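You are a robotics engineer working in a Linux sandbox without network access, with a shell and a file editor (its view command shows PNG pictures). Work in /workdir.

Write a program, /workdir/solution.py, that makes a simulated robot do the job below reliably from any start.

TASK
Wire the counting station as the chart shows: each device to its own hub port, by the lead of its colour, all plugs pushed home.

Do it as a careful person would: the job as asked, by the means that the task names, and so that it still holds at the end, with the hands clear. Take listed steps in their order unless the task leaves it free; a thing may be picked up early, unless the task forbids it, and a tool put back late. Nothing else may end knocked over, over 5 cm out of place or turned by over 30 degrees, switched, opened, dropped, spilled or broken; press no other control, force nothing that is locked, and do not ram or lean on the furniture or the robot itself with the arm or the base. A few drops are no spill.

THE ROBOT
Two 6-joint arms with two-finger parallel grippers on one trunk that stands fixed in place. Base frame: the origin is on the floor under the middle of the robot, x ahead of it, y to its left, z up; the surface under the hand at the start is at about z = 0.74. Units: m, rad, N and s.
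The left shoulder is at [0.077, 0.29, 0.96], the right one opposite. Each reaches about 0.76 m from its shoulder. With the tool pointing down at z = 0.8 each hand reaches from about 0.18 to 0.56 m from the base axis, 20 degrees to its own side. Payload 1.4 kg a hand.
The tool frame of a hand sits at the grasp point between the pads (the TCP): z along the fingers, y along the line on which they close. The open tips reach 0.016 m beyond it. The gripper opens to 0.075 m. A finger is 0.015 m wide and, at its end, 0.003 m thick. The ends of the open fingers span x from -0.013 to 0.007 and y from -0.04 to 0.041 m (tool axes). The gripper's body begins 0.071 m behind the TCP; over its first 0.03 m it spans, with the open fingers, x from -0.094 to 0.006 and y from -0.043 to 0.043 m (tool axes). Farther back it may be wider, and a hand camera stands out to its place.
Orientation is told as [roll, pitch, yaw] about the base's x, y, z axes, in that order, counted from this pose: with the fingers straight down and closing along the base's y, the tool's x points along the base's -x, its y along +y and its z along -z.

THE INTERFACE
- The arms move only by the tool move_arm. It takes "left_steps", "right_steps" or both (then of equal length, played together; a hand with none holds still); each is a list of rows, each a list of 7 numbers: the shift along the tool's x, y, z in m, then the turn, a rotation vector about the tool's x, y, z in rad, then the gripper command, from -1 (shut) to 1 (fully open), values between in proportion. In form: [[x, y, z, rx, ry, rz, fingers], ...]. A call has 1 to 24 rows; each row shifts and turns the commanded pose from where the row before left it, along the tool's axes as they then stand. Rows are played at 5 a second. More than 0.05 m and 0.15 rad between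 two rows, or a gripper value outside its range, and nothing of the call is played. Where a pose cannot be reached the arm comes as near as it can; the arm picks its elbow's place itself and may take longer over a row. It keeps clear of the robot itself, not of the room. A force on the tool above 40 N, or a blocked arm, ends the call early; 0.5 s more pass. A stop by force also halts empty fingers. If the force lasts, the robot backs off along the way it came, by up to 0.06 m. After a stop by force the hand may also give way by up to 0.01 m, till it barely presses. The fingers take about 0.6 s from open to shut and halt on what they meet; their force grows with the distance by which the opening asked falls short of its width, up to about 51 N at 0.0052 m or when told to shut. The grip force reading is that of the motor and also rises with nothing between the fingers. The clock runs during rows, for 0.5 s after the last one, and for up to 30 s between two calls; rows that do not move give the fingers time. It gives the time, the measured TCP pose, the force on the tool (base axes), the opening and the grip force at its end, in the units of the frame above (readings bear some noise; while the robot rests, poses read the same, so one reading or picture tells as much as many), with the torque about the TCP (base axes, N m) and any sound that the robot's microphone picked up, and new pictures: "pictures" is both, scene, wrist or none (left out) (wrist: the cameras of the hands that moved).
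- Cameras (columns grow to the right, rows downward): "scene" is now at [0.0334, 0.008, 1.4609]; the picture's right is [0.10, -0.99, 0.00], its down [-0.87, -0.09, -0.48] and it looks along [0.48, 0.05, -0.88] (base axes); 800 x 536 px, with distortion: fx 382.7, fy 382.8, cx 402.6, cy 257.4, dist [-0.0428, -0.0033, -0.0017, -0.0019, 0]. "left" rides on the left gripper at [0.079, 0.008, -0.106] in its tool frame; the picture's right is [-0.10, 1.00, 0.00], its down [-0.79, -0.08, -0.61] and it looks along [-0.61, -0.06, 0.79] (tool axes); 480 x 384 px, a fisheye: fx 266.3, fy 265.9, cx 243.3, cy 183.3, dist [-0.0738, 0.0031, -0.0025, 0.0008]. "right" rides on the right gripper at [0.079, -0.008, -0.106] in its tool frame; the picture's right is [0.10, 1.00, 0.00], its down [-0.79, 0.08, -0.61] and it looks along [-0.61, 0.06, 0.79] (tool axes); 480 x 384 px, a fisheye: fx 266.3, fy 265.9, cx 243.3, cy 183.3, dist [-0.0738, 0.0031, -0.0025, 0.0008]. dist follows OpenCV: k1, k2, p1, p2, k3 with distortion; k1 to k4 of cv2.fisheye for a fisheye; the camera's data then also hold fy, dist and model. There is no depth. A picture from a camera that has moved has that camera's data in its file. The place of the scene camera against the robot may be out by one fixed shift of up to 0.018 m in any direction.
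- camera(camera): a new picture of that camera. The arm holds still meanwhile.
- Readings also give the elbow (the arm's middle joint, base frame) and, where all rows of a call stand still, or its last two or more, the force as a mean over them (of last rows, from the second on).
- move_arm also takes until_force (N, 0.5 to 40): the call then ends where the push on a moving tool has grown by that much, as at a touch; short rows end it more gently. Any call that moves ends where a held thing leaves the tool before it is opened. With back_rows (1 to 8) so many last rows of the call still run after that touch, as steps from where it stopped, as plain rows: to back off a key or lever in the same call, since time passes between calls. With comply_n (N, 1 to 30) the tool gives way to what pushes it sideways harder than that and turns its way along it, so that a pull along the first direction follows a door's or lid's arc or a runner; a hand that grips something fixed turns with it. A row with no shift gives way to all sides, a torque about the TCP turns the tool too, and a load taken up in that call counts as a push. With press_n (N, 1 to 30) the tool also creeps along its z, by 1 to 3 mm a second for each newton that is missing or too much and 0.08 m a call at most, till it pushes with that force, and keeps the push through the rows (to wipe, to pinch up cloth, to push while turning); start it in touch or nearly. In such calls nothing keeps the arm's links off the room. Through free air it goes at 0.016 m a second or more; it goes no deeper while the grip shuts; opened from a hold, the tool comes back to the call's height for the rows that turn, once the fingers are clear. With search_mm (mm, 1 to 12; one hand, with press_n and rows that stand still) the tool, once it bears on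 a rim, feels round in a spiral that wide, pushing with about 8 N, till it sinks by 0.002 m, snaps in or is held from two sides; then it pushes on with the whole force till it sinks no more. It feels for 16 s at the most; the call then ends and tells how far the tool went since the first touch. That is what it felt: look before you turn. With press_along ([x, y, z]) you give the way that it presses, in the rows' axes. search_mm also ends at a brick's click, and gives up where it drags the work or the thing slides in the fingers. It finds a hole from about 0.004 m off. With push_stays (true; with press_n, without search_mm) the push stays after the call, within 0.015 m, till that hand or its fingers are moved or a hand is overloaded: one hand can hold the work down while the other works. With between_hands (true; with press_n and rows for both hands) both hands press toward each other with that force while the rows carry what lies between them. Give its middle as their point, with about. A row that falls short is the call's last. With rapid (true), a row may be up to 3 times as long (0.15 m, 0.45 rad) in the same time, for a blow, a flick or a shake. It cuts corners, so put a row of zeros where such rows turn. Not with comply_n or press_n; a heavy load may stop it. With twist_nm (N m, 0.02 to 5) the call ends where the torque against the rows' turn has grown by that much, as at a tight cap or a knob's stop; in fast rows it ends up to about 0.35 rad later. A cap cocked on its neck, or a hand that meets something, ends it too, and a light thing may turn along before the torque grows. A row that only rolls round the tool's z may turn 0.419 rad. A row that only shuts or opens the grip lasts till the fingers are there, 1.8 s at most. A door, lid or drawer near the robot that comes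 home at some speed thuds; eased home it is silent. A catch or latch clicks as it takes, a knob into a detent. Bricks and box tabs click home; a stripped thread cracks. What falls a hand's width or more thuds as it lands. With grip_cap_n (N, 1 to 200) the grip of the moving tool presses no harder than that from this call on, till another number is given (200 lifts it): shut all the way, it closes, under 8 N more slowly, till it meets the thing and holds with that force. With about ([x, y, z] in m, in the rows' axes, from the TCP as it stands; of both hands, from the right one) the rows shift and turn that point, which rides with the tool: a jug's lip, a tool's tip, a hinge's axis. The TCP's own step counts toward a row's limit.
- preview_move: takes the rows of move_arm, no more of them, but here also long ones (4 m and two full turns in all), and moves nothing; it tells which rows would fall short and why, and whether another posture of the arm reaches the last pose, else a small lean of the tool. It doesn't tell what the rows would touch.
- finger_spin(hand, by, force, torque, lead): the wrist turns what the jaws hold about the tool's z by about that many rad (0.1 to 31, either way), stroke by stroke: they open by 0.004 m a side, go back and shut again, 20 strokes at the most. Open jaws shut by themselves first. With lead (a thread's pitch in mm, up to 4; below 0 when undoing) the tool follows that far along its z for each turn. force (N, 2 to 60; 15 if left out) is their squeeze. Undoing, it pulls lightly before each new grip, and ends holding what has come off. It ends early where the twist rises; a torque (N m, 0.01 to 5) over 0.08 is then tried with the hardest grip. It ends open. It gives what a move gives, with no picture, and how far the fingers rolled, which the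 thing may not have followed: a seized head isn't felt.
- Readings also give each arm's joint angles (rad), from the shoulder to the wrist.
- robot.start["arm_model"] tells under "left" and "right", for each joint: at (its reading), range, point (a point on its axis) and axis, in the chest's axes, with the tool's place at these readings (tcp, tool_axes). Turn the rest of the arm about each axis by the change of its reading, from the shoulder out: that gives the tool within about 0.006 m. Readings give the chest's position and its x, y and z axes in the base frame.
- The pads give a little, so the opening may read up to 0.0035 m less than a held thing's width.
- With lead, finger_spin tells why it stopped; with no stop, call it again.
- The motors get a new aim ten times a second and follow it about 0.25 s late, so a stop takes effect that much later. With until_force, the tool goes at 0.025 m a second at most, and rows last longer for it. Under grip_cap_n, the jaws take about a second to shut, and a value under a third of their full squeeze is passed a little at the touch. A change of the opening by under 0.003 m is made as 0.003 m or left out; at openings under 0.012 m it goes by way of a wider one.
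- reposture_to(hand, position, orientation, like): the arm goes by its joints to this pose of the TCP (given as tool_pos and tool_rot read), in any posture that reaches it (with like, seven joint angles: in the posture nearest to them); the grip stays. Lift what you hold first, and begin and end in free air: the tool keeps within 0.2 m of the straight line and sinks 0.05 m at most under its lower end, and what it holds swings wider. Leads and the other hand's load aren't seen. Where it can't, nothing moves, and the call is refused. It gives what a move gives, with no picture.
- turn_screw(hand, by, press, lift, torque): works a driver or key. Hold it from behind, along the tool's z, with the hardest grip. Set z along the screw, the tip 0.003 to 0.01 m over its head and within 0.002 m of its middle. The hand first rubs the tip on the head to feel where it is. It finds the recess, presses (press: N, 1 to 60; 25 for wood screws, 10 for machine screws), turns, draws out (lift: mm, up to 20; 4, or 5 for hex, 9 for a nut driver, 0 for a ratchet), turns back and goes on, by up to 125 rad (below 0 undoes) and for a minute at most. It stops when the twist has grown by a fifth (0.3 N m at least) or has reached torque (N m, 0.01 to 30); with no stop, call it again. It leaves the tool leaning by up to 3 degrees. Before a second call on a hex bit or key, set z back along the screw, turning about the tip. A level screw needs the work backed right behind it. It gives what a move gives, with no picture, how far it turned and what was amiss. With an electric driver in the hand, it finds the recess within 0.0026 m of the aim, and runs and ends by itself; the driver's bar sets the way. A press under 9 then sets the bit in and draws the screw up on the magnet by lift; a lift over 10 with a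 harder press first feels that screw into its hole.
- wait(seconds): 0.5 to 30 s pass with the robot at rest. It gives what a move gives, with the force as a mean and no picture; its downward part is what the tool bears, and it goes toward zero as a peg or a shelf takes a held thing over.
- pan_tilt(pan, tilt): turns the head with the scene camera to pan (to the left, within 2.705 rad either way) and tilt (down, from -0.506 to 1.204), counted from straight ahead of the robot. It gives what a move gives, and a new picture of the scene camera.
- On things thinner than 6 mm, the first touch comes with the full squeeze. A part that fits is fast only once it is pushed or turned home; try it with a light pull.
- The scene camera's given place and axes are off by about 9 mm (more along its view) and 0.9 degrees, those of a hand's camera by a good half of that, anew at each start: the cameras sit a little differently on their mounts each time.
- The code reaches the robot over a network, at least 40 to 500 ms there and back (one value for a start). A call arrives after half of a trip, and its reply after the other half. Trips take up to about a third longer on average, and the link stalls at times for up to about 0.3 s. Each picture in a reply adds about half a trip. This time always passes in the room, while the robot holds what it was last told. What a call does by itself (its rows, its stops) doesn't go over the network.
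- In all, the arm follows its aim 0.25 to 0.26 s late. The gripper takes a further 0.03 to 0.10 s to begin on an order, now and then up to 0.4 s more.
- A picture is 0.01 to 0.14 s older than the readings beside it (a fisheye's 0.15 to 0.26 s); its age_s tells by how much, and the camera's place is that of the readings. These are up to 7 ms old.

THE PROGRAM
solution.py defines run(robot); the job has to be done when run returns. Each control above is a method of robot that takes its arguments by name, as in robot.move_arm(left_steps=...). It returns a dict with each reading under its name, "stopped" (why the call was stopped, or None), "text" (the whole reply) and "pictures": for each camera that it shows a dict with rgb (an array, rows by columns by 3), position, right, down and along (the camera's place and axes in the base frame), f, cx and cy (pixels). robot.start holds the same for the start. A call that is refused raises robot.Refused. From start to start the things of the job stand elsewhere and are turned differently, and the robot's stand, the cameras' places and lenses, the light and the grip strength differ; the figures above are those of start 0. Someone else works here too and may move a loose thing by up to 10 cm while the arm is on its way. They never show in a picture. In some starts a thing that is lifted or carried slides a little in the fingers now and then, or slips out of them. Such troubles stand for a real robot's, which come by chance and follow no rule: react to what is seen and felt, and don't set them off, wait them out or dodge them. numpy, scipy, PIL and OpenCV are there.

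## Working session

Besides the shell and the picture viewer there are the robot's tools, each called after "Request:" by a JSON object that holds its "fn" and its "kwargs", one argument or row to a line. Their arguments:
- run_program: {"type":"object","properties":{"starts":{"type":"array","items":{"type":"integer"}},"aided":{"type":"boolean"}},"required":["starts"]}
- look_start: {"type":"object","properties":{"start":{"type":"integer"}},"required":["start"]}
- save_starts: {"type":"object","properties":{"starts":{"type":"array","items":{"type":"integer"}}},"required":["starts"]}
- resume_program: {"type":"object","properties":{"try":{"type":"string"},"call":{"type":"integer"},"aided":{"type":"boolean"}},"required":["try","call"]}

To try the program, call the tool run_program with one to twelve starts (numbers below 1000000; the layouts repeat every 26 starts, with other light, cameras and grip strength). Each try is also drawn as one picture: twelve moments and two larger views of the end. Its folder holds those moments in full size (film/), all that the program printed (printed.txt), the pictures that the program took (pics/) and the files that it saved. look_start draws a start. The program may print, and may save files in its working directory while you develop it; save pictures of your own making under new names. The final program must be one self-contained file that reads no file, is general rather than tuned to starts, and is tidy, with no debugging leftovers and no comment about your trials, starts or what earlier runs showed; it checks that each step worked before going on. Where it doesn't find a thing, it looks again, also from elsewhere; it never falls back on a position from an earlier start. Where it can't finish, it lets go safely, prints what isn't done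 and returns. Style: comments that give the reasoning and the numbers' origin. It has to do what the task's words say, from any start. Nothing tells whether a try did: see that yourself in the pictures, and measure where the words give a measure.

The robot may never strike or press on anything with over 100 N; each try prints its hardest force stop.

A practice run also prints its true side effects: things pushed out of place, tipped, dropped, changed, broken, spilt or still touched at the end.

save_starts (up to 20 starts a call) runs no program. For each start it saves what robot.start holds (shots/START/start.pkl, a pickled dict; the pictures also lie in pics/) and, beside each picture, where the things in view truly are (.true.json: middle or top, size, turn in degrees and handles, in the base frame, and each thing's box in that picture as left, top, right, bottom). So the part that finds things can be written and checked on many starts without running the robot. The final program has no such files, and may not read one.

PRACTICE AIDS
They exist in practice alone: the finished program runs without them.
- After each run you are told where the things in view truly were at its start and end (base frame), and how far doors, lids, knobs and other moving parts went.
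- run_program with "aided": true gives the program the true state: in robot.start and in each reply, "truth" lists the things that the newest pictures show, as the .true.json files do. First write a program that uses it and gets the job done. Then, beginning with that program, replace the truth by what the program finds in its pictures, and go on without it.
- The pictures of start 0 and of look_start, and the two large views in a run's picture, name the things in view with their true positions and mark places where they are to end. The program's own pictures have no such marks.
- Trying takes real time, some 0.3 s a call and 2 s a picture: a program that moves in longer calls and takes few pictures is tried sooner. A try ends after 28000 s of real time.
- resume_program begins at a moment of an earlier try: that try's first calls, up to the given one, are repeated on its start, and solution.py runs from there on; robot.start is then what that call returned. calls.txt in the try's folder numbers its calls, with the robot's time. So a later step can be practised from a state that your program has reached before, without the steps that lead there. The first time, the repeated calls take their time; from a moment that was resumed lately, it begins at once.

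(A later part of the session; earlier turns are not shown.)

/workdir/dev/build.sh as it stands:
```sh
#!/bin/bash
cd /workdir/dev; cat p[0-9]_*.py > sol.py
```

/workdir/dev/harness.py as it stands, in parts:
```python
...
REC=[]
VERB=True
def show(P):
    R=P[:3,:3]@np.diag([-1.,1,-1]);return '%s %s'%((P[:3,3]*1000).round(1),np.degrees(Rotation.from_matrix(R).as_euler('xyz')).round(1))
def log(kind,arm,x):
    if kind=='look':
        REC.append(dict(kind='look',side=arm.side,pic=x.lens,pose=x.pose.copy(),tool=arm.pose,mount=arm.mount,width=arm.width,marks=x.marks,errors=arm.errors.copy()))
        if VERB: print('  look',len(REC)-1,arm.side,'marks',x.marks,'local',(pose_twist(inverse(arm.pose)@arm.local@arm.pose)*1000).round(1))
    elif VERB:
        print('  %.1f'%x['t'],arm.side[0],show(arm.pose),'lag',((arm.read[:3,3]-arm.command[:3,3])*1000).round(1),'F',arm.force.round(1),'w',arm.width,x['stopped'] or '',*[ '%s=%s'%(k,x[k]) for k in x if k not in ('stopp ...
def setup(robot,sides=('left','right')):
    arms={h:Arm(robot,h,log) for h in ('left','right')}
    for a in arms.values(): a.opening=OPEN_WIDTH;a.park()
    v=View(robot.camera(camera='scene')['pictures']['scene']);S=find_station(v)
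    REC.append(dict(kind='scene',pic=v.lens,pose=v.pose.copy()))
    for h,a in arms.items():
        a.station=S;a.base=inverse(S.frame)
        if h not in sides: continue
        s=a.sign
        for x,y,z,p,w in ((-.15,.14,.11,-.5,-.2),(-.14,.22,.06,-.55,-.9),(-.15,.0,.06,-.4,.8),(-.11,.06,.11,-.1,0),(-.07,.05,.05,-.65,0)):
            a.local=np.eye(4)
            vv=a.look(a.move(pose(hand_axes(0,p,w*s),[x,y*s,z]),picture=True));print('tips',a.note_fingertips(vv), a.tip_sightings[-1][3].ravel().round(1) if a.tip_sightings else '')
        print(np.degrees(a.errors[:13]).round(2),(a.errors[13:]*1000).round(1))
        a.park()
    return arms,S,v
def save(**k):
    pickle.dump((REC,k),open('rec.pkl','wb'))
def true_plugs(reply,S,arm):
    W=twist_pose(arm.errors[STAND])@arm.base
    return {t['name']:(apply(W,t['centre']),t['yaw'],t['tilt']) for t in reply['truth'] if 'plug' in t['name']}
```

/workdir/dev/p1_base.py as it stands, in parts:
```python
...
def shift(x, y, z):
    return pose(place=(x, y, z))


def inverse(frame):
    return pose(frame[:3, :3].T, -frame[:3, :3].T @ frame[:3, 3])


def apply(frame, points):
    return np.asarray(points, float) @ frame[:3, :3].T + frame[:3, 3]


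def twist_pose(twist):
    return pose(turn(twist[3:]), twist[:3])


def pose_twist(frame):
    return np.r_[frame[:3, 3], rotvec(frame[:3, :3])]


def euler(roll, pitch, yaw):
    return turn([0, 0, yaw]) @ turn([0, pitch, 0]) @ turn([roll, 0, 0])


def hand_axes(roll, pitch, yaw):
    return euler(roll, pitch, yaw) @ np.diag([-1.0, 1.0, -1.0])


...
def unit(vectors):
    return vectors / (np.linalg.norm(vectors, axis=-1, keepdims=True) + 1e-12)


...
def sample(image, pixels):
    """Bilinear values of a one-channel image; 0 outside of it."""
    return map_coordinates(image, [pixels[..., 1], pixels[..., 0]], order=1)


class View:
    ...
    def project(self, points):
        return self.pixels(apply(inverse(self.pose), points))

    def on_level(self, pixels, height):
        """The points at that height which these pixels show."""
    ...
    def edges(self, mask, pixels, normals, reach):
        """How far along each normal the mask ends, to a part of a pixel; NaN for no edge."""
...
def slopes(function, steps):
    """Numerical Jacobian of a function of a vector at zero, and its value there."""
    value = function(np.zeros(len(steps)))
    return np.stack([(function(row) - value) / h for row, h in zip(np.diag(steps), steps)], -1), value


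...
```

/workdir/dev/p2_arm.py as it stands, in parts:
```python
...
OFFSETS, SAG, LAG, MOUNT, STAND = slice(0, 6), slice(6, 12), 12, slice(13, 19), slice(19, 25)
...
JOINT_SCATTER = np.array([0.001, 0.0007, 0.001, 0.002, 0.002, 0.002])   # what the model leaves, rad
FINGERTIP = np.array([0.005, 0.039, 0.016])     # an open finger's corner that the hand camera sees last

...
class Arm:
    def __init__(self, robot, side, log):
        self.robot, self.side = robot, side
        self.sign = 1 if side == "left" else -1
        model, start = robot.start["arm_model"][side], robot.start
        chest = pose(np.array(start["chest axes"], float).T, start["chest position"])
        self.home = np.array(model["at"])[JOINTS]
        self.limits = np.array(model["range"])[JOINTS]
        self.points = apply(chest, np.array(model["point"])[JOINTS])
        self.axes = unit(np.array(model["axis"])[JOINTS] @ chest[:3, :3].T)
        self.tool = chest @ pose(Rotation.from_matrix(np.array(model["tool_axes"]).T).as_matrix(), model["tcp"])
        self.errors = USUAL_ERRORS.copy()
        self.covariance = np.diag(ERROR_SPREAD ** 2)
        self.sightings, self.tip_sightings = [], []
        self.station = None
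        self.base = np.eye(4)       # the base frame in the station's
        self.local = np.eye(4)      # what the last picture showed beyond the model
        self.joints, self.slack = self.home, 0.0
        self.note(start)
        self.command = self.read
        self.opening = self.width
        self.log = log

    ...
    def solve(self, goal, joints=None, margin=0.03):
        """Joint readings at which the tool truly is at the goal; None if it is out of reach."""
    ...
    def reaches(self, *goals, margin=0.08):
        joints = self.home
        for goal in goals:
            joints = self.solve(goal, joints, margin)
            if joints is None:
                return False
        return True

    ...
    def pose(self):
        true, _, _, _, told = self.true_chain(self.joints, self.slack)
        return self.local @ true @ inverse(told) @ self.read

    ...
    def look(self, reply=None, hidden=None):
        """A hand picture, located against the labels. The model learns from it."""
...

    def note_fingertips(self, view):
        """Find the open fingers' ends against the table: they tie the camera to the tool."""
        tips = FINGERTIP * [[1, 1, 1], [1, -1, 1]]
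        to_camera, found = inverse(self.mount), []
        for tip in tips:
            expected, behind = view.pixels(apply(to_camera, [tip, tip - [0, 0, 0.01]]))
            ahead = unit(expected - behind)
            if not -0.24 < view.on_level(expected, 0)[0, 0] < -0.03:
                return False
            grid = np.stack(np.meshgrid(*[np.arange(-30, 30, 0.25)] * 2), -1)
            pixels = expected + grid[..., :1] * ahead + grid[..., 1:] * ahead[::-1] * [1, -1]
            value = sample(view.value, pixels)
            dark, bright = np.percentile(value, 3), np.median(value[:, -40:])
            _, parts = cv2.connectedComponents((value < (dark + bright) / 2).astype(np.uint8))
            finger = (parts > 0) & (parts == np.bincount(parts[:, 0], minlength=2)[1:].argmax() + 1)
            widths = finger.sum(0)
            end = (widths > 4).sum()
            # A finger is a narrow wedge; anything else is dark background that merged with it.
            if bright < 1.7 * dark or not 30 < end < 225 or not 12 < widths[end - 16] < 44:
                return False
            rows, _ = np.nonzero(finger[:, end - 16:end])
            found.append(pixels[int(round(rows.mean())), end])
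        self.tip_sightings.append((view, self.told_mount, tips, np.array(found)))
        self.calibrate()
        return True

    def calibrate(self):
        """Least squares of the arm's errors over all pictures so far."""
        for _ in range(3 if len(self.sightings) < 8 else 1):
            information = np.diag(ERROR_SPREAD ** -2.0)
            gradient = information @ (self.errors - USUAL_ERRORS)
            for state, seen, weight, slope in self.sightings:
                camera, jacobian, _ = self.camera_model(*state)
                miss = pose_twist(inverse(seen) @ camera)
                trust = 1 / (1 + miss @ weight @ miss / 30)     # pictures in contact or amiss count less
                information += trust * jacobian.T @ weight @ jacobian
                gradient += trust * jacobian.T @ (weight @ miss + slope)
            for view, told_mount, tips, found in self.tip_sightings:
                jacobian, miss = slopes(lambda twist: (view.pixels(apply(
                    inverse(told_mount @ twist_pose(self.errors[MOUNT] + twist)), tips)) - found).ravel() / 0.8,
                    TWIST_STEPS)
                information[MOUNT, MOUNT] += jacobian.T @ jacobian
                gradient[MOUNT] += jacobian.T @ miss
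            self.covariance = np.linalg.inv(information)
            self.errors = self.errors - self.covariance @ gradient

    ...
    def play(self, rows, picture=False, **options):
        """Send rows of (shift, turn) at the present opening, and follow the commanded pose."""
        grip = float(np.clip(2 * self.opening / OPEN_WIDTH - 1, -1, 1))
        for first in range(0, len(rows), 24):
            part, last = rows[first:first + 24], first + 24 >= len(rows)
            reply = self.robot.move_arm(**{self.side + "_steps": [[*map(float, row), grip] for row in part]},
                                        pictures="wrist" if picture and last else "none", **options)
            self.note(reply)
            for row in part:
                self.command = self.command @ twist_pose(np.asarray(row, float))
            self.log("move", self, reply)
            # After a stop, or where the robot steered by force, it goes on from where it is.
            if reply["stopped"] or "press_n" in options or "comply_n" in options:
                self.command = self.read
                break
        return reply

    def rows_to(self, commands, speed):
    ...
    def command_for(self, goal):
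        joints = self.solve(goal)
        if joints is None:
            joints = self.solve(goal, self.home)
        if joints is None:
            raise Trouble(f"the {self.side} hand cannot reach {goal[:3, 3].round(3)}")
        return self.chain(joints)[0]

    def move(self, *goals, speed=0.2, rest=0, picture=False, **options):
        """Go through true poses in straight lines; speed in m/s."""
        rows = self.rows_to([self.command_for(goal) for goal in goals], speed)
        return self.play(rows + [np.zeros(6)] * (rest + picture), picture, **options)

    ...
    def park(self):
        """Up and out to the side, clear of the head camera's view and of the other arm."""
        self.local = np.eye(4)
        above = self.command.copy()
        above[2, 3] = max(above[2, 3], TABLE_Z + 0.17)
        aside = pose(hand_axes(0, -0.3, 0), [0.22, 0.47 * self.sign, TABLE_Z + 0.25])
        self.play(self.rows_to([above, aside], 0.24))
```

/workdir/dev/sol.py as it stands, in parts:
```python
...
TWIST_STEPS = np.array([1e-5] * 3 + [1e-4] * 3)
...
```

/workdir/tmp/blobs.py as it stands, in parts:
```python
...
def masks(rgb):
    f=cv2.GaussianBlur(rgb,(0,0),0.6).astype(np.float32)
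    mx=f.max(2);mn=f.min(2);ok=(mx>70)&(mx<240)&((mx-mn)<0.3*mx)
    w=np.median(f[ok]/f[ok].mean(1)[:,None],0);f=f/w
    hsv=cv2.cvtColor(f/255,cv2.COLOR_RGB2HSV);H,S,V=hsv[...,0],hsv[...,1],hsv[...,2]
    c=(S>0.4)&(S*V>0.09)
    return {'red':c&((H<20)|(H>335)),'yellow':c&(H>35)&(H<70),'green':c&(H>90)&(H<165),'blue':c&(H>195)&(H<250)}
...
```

View /workdir/tmp/m.png

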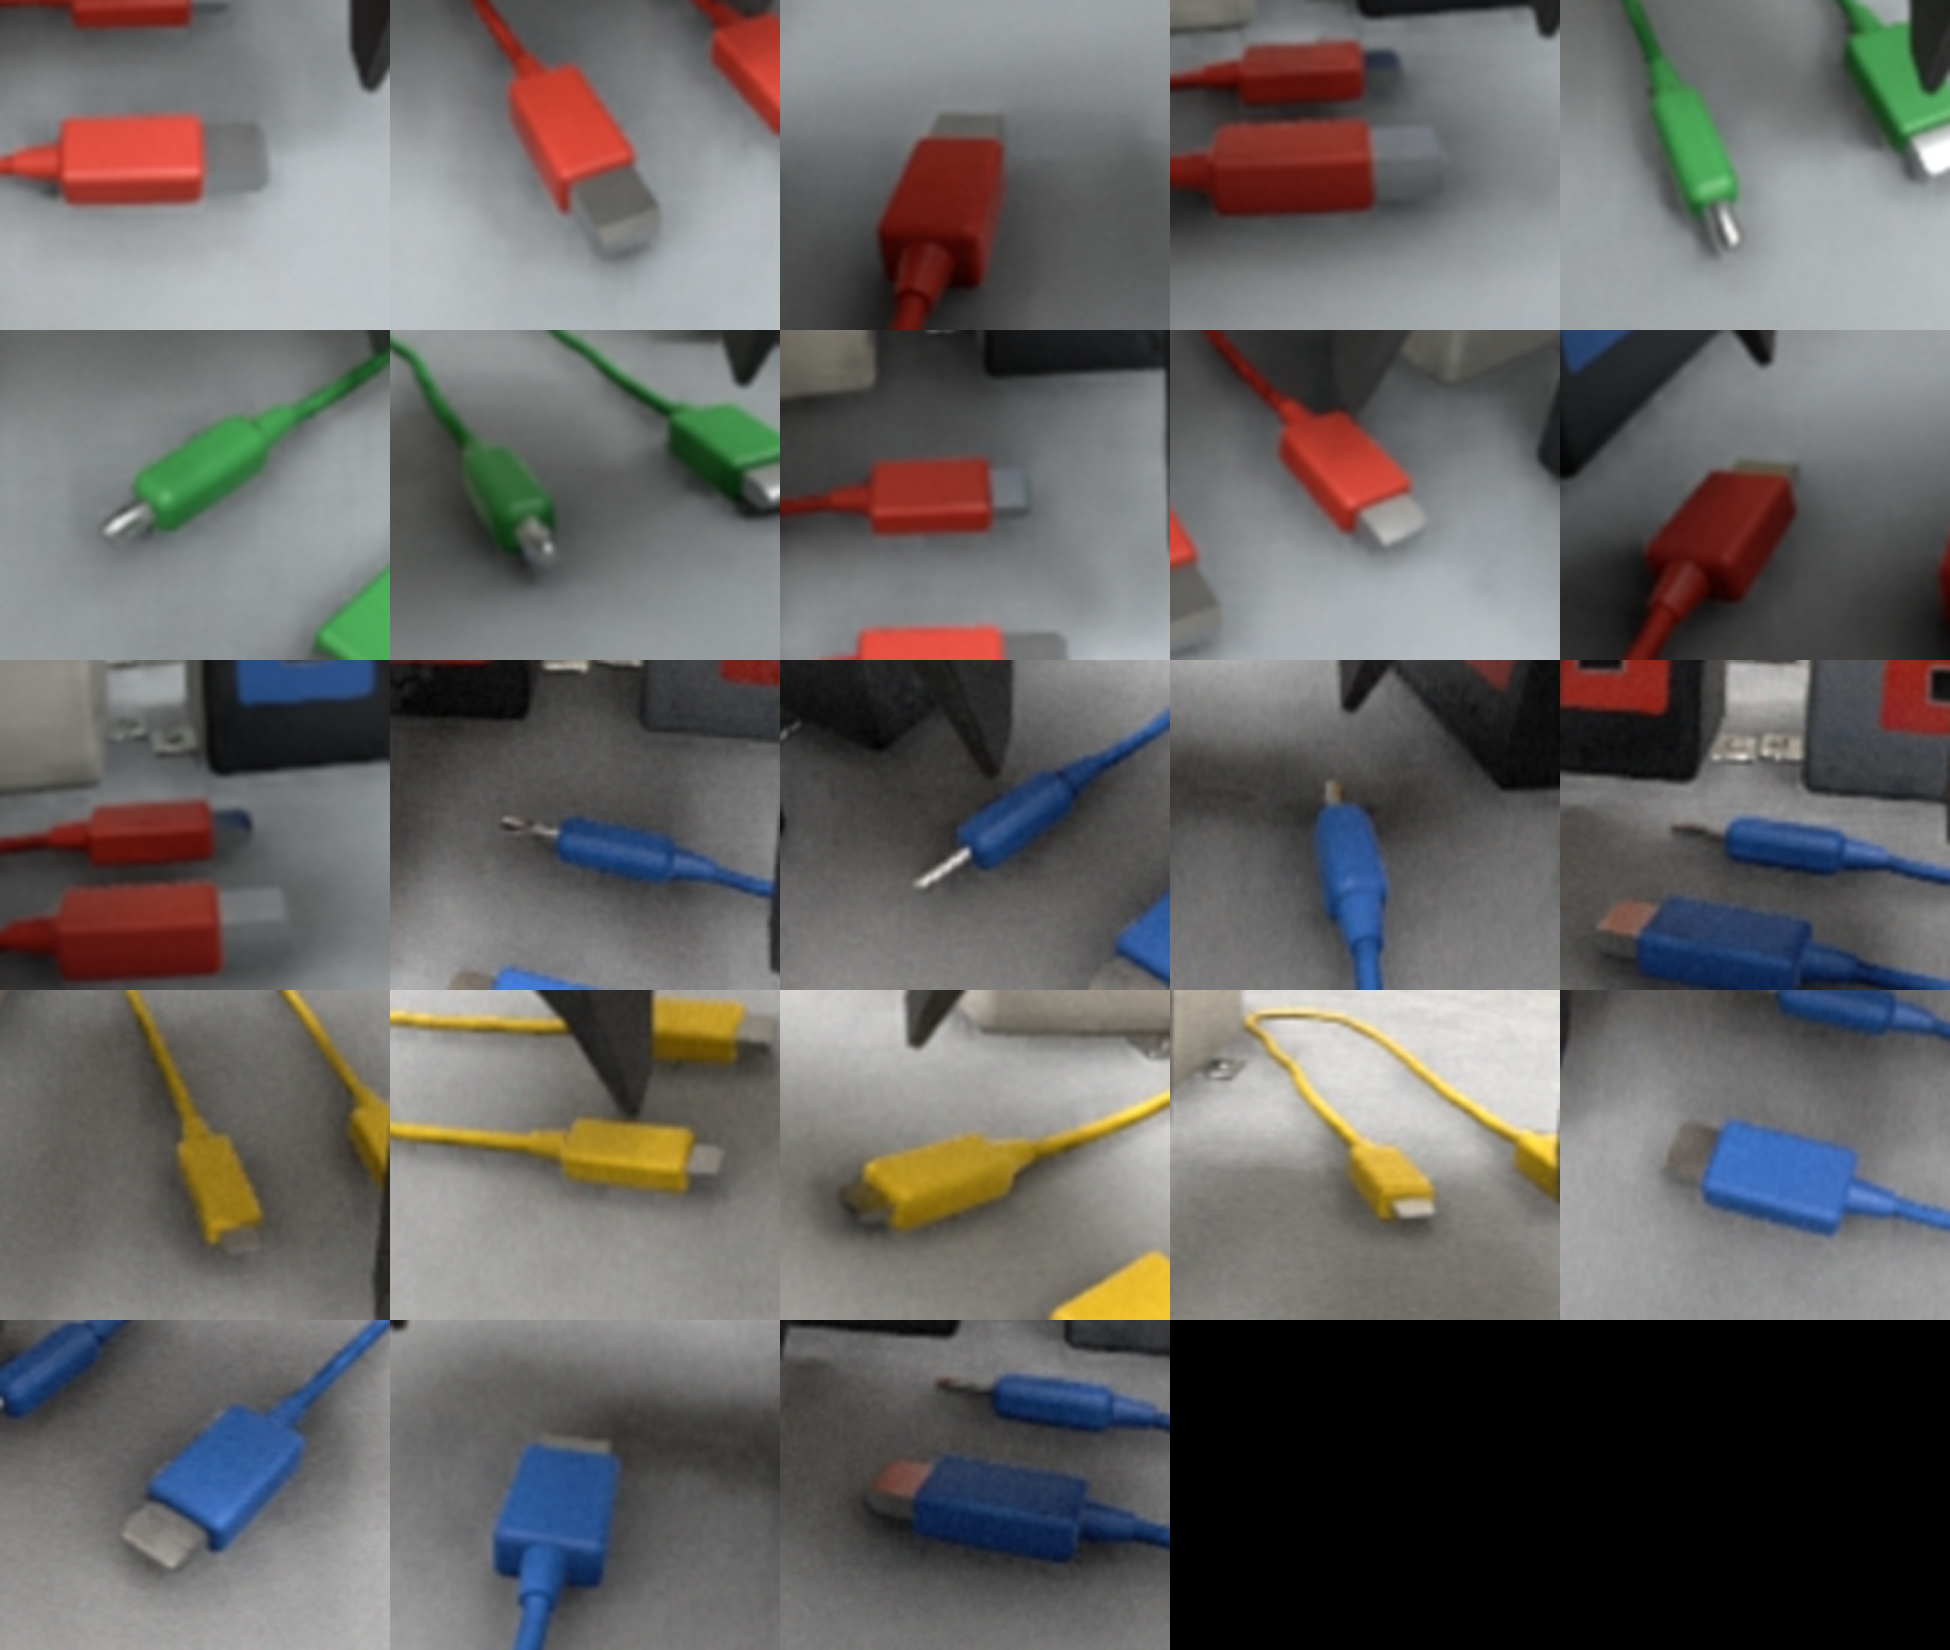

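```bash
cd /workdir; cat > dev/p3_plug.py <<'EOF'


# ---------------------------------------------------------------------------
# Plugs. A plug's frame lies in the middle of its body's front, which is flush
# with the device once it is home; x runs along the metal tip, z is up in the port.
# ---------------------------------------------------------------------------
class Shape:
    """A rounded body with a metal tip before it and a cone for the cable behind it (sizes in mm)."""

    def __init__(self, length, width, height, corner, fillet, tip, tip_width, tip_height, cone, cone_radius):
        self.length, self.width, self.height, self.tip = np.array([length, width, height, tip]) / 1000
        self.round = width == height
        angles = np.radians([a + 90 * quarter for quarter in range(4) for a in (0, 30, 60, 90)])
        ring = np.c_[np.cos(angles), np.sin(angles)]
        centres = np.repeat([[1, 1], [-1, 1], [-1, -1], [1, -1]], 4, 0) * [width / 2 - corner, height / 2 - corner]
        self.body = np.array([[x, *point] for bend in np.radians([0, 45, 90])
                              for x in (-fillet * (1 - np.sin(bend)), fillet * (1 - np.sin(bend)) - length)
                              for point in centres + ring * (corner - fillet * (1 - np.cos(bend)))]) / 1000
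        self.cone = np.array([[x, *(point * radius)] for point in ring
                              for x, radius in ((-length, cone_radius), (-length - cone, 2.3))]) / 1000
        self.cable = np.array([[x, *(point * radius)] for point in ring
                               for x, radius in ((-length - cone, 2.3), (-length - cone - 12, 5))]) / 1000
        self.metal = np.array([[x, y * tip_width / 2, z * tip_height / 2]
                               for x in (0, tip) for y in (1, -1) for z in (1, -1)]) / 1000
        self.middle = np.array([-self.length / 2, 0, 0])


SHAPES = {"flat": Shape(28, 17, 9.5, 1.5, 1.5, 10, 12, 4.5, 9, 3.2),
          "square": Shape(28, 15, 12, 1.5, 1.5, 13, 12, 8.5, 9, 3.2),
          "slim": Shape(28, 13, 8, 1.5, 1.5, 7, 8.3, 2.6, 9, 3.0),
          "barrel": Shape(28, 11, 11, 4.5, 2, 10, 5.5, 5.5, 9, 3.2),
          "jack": Shape(28, 10, 10, 4.5, 2, 14, 3.5, 3.5, 9, 3.2)}


def hull(pixels):
    """Indices of the convex outline of these pixels."""
    return cv2.convexHull(pixels.astype(np.float32), returnPoints=False)[:, 0]


def depth_inside(pixels, outline):
    """How far inside the convex outline of a set of points each pixel is; below 0 outside."""
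    corners = outline[hull(outline)]
    sides = unit(np.roll(corners, -1, 0) - corners)
    gaps = pixels[:, None] - corners
    return (sides[:, 0] * gaps[..., 1] - sides[:, 1] * gaps[..., 0]).min(1)


def paint(canvas, pixels, value=1.0):
    cv2.fillConvexPoly(canvas, np.round(pixels[hull(pixels)] * 16).astype(np.int32), value, cv2.LINE_8, 4)


class Plug:
    def __init__(self, colour, kind, frame):
        self.colour, self.kind, self.frame = colour, kind, frame
        self.shape = SHAPES[kind]
        self.match = 0.0        # share of its outline that the last picture bore out

    @property
    def middle(self):
        return apply(self.frame, self.shape.middle)

    @property
    def on_edge(self):
        return not self.shape.round and abs(self.frame[2, 2]) < 0.7

    def outline(self, view):
        """Points of the plug's frame on its coloured outline, with their pixels and outward normals."""
        shape = self.shape
        body, cone, cable, metal = (view.project(apply(self.frame, part))
                                    for part in (shape.body, shape.cone, shape.cable, shape.metal))
        from_front = apply(inverse(self.frame), view.pose[:3, 3])[0] > 0
        found = []
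        for part, pixels, covers in ((shape.body, body, [cone, cable] + [metal] * bool(from_front)),
                                     (shape.cone, cone, [body, cable])):
            order = hull(pixels)
            order = np.r_[order, order[0]]
            sides = np.diff(pixels[order], axis=0)
            run = np.r_[0, np.cumsum(np.linalg.norm(sides, axis=1))]
            stations = np.arange(0.5, run[-1], 1.5)
            points = np.stack([np.interp(stations, run, column) for column in part[order].T], 1)
            at = view.project(apply(self.frame, points))
            normals = unit(sides[np.searchsorted(run, stations) - 1])[:, ::-1] * [1, -1]
            free = np.all([depth_inside(at, cover) < -1.2 for cover in covers], axis=0)
            found.append((points[free], at[free], normals[free]))
        return [np.concatenate(columns) for columns in zip(*found)]

    def fit(self, view, spread, reaches=(5, 3, 2, 2), pivot=None):
        """Refine the pose on the colour's edges; spread is its doubt, as a twist about the pivot."""
        centre = shift(*(self.shape.middle if pivot is None else pivot))
        expected, prior = self.frame @ centre, np.diag(np.asarray(spread, float) ** -2)
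        for reach in reaches:
            points, pixels, normals = self.outline(view)
            found = view.edges(view.masks[self.colour], pixels, normals, reach)
            good = np.isfinite(found)
            if good.sum() < 8:
                self.match = 0.0
                return self
            points, normals = points[good] - centre[:3, 3], normals[good]
            targets = pixels[good] + found[good, None] * normals
            for _ in range(2):
                now = self.frame @ centre
                jacobian, miss = slopes(lambda twist: (
                    (view.project(apply(now @ twist_pose(twist), points)) - targets) * normals).sum(1), TWIST_STEPS)
                weight = 1 / (1 + (miss / (0.3 * reach)) ** 2) / 0.7 ** 2
                step = -np.linalg.solve(jacobian.T @ (weight[:, None] * jacobian) + prior,
                                        jacobian.T @ (weight * miss) + prior @ pose_twist(inverse(expected) @ now))
                self.frame = now @ twist_pose(step) @ inverse(centre)
        self.match = np.exp(-((miss + jacobian @ step) / 0.9) ** 2).sum() / len(good)
        return self


def lying(colour, kind, middle, yaw, on_edge=False):
    shape = SHAPES[kind]
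    height = shape.width if on_edge else shape.height
    frame = pose(euler(on_edge * np.pi / 2, 0, yaw), [middle[0], middle[1], height / 2])
    return Plug(colour, kind, frame @ shift(*-shape.middle))
EOF
python3 - <<'EOF'
p='/workdir/dev/p2_arm.py';s=open(p).read()
a=s.index("    def note_fingertips");b=s.index("    def calibrate")
s=s[:a]+'''    def note_fingertips(self, view):
        """Find the open fingers' ends against the table: they tie the camera to the tool."""
        grid = np.stack(np.meshgrid(*[np.arange(-30, 30, 0.25)] * 2), -1)
        for tip, sightings in zip(FINGERTIPS, self.tip_sightings):
            expected, behind = view.pixels(apply(inverse(self.mount), [tip, tip - [0, 0, 0.01]]))
            if not -0.24 < view.on_level(expected, 0)[0, 0] < -0.03:
                continue
            ahead = unit(expected - behind)
            pixels = expected + grid[..., :1] * ahead + grid[..., 1:] * ahead[::-1] * [1, -1]
            value = sample(view.value, pixels)
            dark, bright = np.percentile(value, 2), np.median(value[:, -40:])
            _, parts = cv2.connectedComponents((value < 0.55 * dark + 0.45 * bright).astype(np.uint8))
            finger = parts == np.bincount(parts[:, 0], minlength=2)[1:].argmax() + 1
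            widths = finger.sum(0)
            end = int((widths > 4).sum())
            # A finger is a narrow wedge; anything else is dark background that merged with it.
            if bright > 1.7 * dark and 50 < end < 225 and 12 < widths[end - 16] < 44 > widths[end - 48] / 1.7:
                sightings.append(pixels[int(round(np.nonzero(finger[:, end - 16:end])[0].mean())), end])
        self.eye = view
        self.calibrate()

    def fingertip_pixels(self):
        """The ends' places in the picture, once two sightings of each agree."""
        places = []
        for sightings in map(np.array, self.tip_sightings):
            agreeing = [sightings[np.linalg.norm(sightings - one, axis=1) < 1.5] for one in sightings]
            if max(map(len, agreeing), default=0) < 2:
                return None
            places.append(max(agreeing, key=len).mean(0))
        return np.array(places)

'''+s[b:]
s=s.replace("""            for view, told_mount, tips, found in self.tip_sightings:
                jacobian, miss = slopes(lambda twist: (view.pixels(apply(
                    inverse(told_mount @ twist_pose(self.errors[MOUNT] + twist)), tips)) - found).ravel() / 0.8,
                    TWIST_STEPS)
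""","""            if tips is not None:
                jacobian, miss = slopes(lambda twist: (self.eye.pixels(
                    apply(inverse(self.mount @ twist_pose(twist)), FINGERTIPS)) - tips).ravel() / 0.5, TWIST_STEPS)
""").replace("""over all pictures so far.\"\"\"
""","""over all pictures so far.\"\"\"
        tips = self.fingertip_pixels()
""").replace("self.sightings, self.tip_sightings = [], []","self.sightings, self.tip_sightings = [], ([], [])")
s=s.replace("FINGERTIP = np.array([0.005, 0.039, 0.016])     # an open finger's corner that the hand camera sees last","FINGERTIPS = np.array([[0.005, 0.039, 0.016], [0.005, -0.039, 0.016]])  # the open fingers' ends, as the camera sees them")
s=s.replace("""            if reply["stopped"] or "press_n" in options or "comply_n" in options:""","""            if (reply["stopped"] or "press_n" in options or "comply_n" in options
                    or np.linalg.norm(self.command[:3, 3] - self.read[:3, 3]) > 0.02):""")
open(p,'w').write(s)
p='/workdir/dev/harness.py';s=open(p).read()
s=s.replace("print('tips',a.note_fingertips(vv), a.tip_sightings[-1][3].ravel().round(1) if a.tip_sightings else '')","a.note_fingertips(vv)")
s=s.replace("        print(np.degrees(a.errors","        print('tips',[np.round(t,1).tolist() for t in a.tip_sightings],a.fingertip_pixels());print(np.degrees(a.errors")
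s=s.replace("REC.append(dict(kind='look',","REC.append(dict(kind='look',joints=arm.joints,slack=arm.slack,read=arm.read,")
s=s.replace("""    elif VERB:
""","""    elif VERB:
        extra=[l for l in x['text'].split('\\n') if ': ' not in l or l.split(': ')[0] not in x]
        if extra: print('  TEXT',extra)
""")
s=s.replace("not k.startswith(('left','right','chest','head'))","k not in STD and 'allow a turn' not in k").replace("VERB=True","VERB=True\nSTD=[h+k for h in ('left_','right_') for k in ('tool_pos','tool_rot','force','ft_torque','width','finger_force','joint angles','elbow')]+['chest position','chest axes','head pan, tilt']")
open(p,'w').write(s)
EOF
dev/build.sh
cat > solution.py <<'EOF'
import sys; sys.path.insert(0,'/workdir/dev')
from harness import *
def run(robot):
    arms,S,v=setup(robot)
    r=robot.camera(camera='scene')
    for h,names in (('left',['red flat plug','red square plug','green flat plug','green barrel plug']),('right',['blue flat plug','blue jack plug','yellow flat plug','yellow slim plug'])):
        a=arms[h];tp=true_plugs(r,S,a)
        for n in names[1::2]+names[:1]:
            c,yaw,_=tp[n];print(n,c,yaw)
            for pitch,w in ((0,0.3),(-0.3,1.2),(-0.6,-1.4),(-0.6,0.0),(-0.65,0.7)):
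                R=hand_axes(0,pitch,w*a.sign)
                off=R@[-0.05 if pitch==0 else -0.0,0,0];off[2]=0
                P=pose(R,[c[0]+off[0],c[1]+off[1],0.03])
                P[0,3]=min(P[0,3],-0.085)
                if not a.reaches(P): print('no');continue
                a.local=np.eye(4)
                a.look(a.move(shift(0,0,0.04)@P,P,picture=True));REC[-1].update(name=n,c=c,yaw=yaw);a.move(shift(0,0,0.04)@P)
        for pitch in (-0.6,-0.7):
            P=pose(hand_axes(0,pitch,0),[-0.1,0.01*a.sign,0.03]);a.opening=0.03;a.look(a.move(shift(0,0,0.04)@P,P,picture=True))
            for k in range(6):
                a.move(shift(0,0,-0.011-0.002*k)@P,speed=0.02)
            a.move(shift(0,0,0.04)@P)
        P=pose(hand_axes(0,-0.6,0),[-0.19,0.26*a.sign,0.07]);print(a.move(P)['text'])
        rows=[[*r_,0] for r_ in a.rows_to([a.command_for(shift(0,0,-0.04)@P)],0.2)]
        print(robot.preview_move(**{h+'_steps':rows}))
        a.opening=0.075;a.park()
    save()
EOF
```

```text
(no output)
```

Request:
{"fn": "run_program", "kwargs": {
  "starts": [1],
  "aided": true
}}

```text
start 1: the program crashed; ended at 187 s after 108 calls; force stops 2, the hardest at 78 N; side effects: none; picture: runs/006_start1/film.png
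truly, at the start (base frame, m): green lead middle [0.523, 0.374, 0.742]; green flat plug middle [0.384, 0.393, 0.745], turned 72.0 degrees; green barrel plug middle [0.399, 0.439, 0.745], turned 72.0 degrees; blue lead middle [0.329, -0.183, 0.742]; blue flat plug middle [0.299, -0.093, 0.745], turned 4.0 degrees; blue jack plug middle [0.346, -0.087, 0.745], turned 4.0 degrees; red lead middle [0.375, 0.154, 0.742]; red flat plug middle [0.342, 0.068, 0.745], turned 144.0 degrees; red square plug middle [0.302, 0.094, 0.746], turned 144.0 degrees; yellow lead middle [0.5, -0.469, 0.742]; yellow flat plug middle [0.37, -0.5, 0.745], turned 93.0 degrees; yellow slim plug middle [0.369, -0.452, 0.744], turned 93.0 degrees
truly, at the end (base frame, m): green lead middle [0.523, 0.374, 0.742]; green flat plug middle [0.384, 0.393, 0.745], turned 72.0 degrees; green barrel plug middle [0.399, 0.439, 0.745], turned 72.0 degrees; blue lead middle [0.329, -0.183, 0.742]; blue flat plug middle [0.299, -0.093, 0.745], turned 4.0 degrees; blue jack plug middle [0.346, -0.087, 0.745], turned 4.0 degrees; red lead middle [0.375, 0.154, 0.742]; red flat plug middle [0.342, 0.068, 0.745], turned 144.0 degrees; red square plug middle [0.302, 0.094, 0.746], turned 144.0 degrees; yellow lead middle [0.5, -0.469, 0.742]; yellow flat plug middle [0.37, -0.5, 0.745], turned 93.0 degrees; yellow slim plug middle [0.369, -0.452, 0.744], turned 93.0 degrees
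 F [-0.2 -0.8  3.5] w 0.03  stops so far=2, the hardest at 78 N
  182.9 r [-102.3   -9.1   16.4] [  0.4 -39.9   0.3] lag [-2.4  0.9  3.3] F [-2.3 -1.   5.1] w 0.03  stops so far=2, the hardest at 78 N
  183.7 r [-102.2   -9.2   16.3] [  0.2 -39.9   0.3] lag [-2.3  0.8  5.2] F [-2.2 -1.6  6.8] w 0.03  stops so far=2, the hardest at 78 N
  184.5 r [-102.    -9.9   15.9] [  0.  -40.1   0.6] lag [-2.2  0.1  6.8] F [-4.6 -1.4  8.9] w 0.03  stops so far=2, the hardest at 78 N
  185.4 r [-102.2  -10.5   64.4] [ -0.3 -39.8   0.9] lag [-1.4 -1.2 -5.6] F [ 0.1 -0.8 -1.4] w 0.03  stops so far=2, the hardest at 78 N
  186.6 r [-138.8 -111.2   66.9] [ -0.5 -37.7   0.7] lag [ 51.5 152.8  -1.1] F [ 0.4  0.9 -0.9] w 0.03  right hand out of reach, approached as far as the arm can=row 3 (row 3: the arm would meet the robot's body; short by 0.006 m and 0.0 rad) stops so far=2, the hardest at 78 N
t: 186.6
left_tool_pos: [0.2222, 0.4725, 0.9882]
left_tool_rot: [-0.007, -0.304, 0.002]
left_force: [0.2, 0.2, -0.3]
left_ft_torque: [0.02, -0.01, -0.04]
left_width: 0.0745
left_finger_force: 0.2
left_joint angles: [-0.845, -0.208, 0.0, 1.962, 1.187, 1.34, -0.82]
left_elbow: [0.037, 0.2743, 1.218]
right_tool_pos: [0.3211, -0.1462, 0.809]
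right_tool_rot: [0.066, -0.695, -0.101]
right_force: [0.4, 0.9, -0.9]
right_ft_torque: [-0.04, 0.0, -0.02]
right_width: 0.03
right_finger_force: 0.1
right_joint angles: [0.674, 0.084, 0.0, 2.621, -0.145, 1.981, 0.627]
right_elbow: [0.093, -0.2738, 1.2229]
right hand out of reach, approached as far as the arm can: row 3 (row 3: the arm would meet the robot's body; short by 0.006 m and 0.0 rad)
right joints allow a turn about the tool's z of: [1.396, -2.793]
chest position: [-0.0, 0.0002, 0.96]
chest axes: [[1.0, 0.0, 0.0], [0.0, 1.0, 0.0], [0.0, 0.0, 1.0]]
head pan, tilt: [-0.009, 1.072]
stops so far: 2, the hardest at 78 N
Traceback (most recent call last):
  File "solution.py", line 24, in run
    rows=[[*r_,0] for r_ in a.rows_to([a.command_for(shift(0,0,-0.04)@P)],0.2)]
                                       ~~~~~~~~~~~~~^^^^^^^^^^^^^^^^^^^^
  File "/workdir/dev/sol.py", line 519, in command_for
    raise Trouble(f"the {self.side} hand cannot reach {goal[:3, 3].round(3)}")
sol.Trouble: the right hand cannot reach [-0.19 -0.26  0.03]
```

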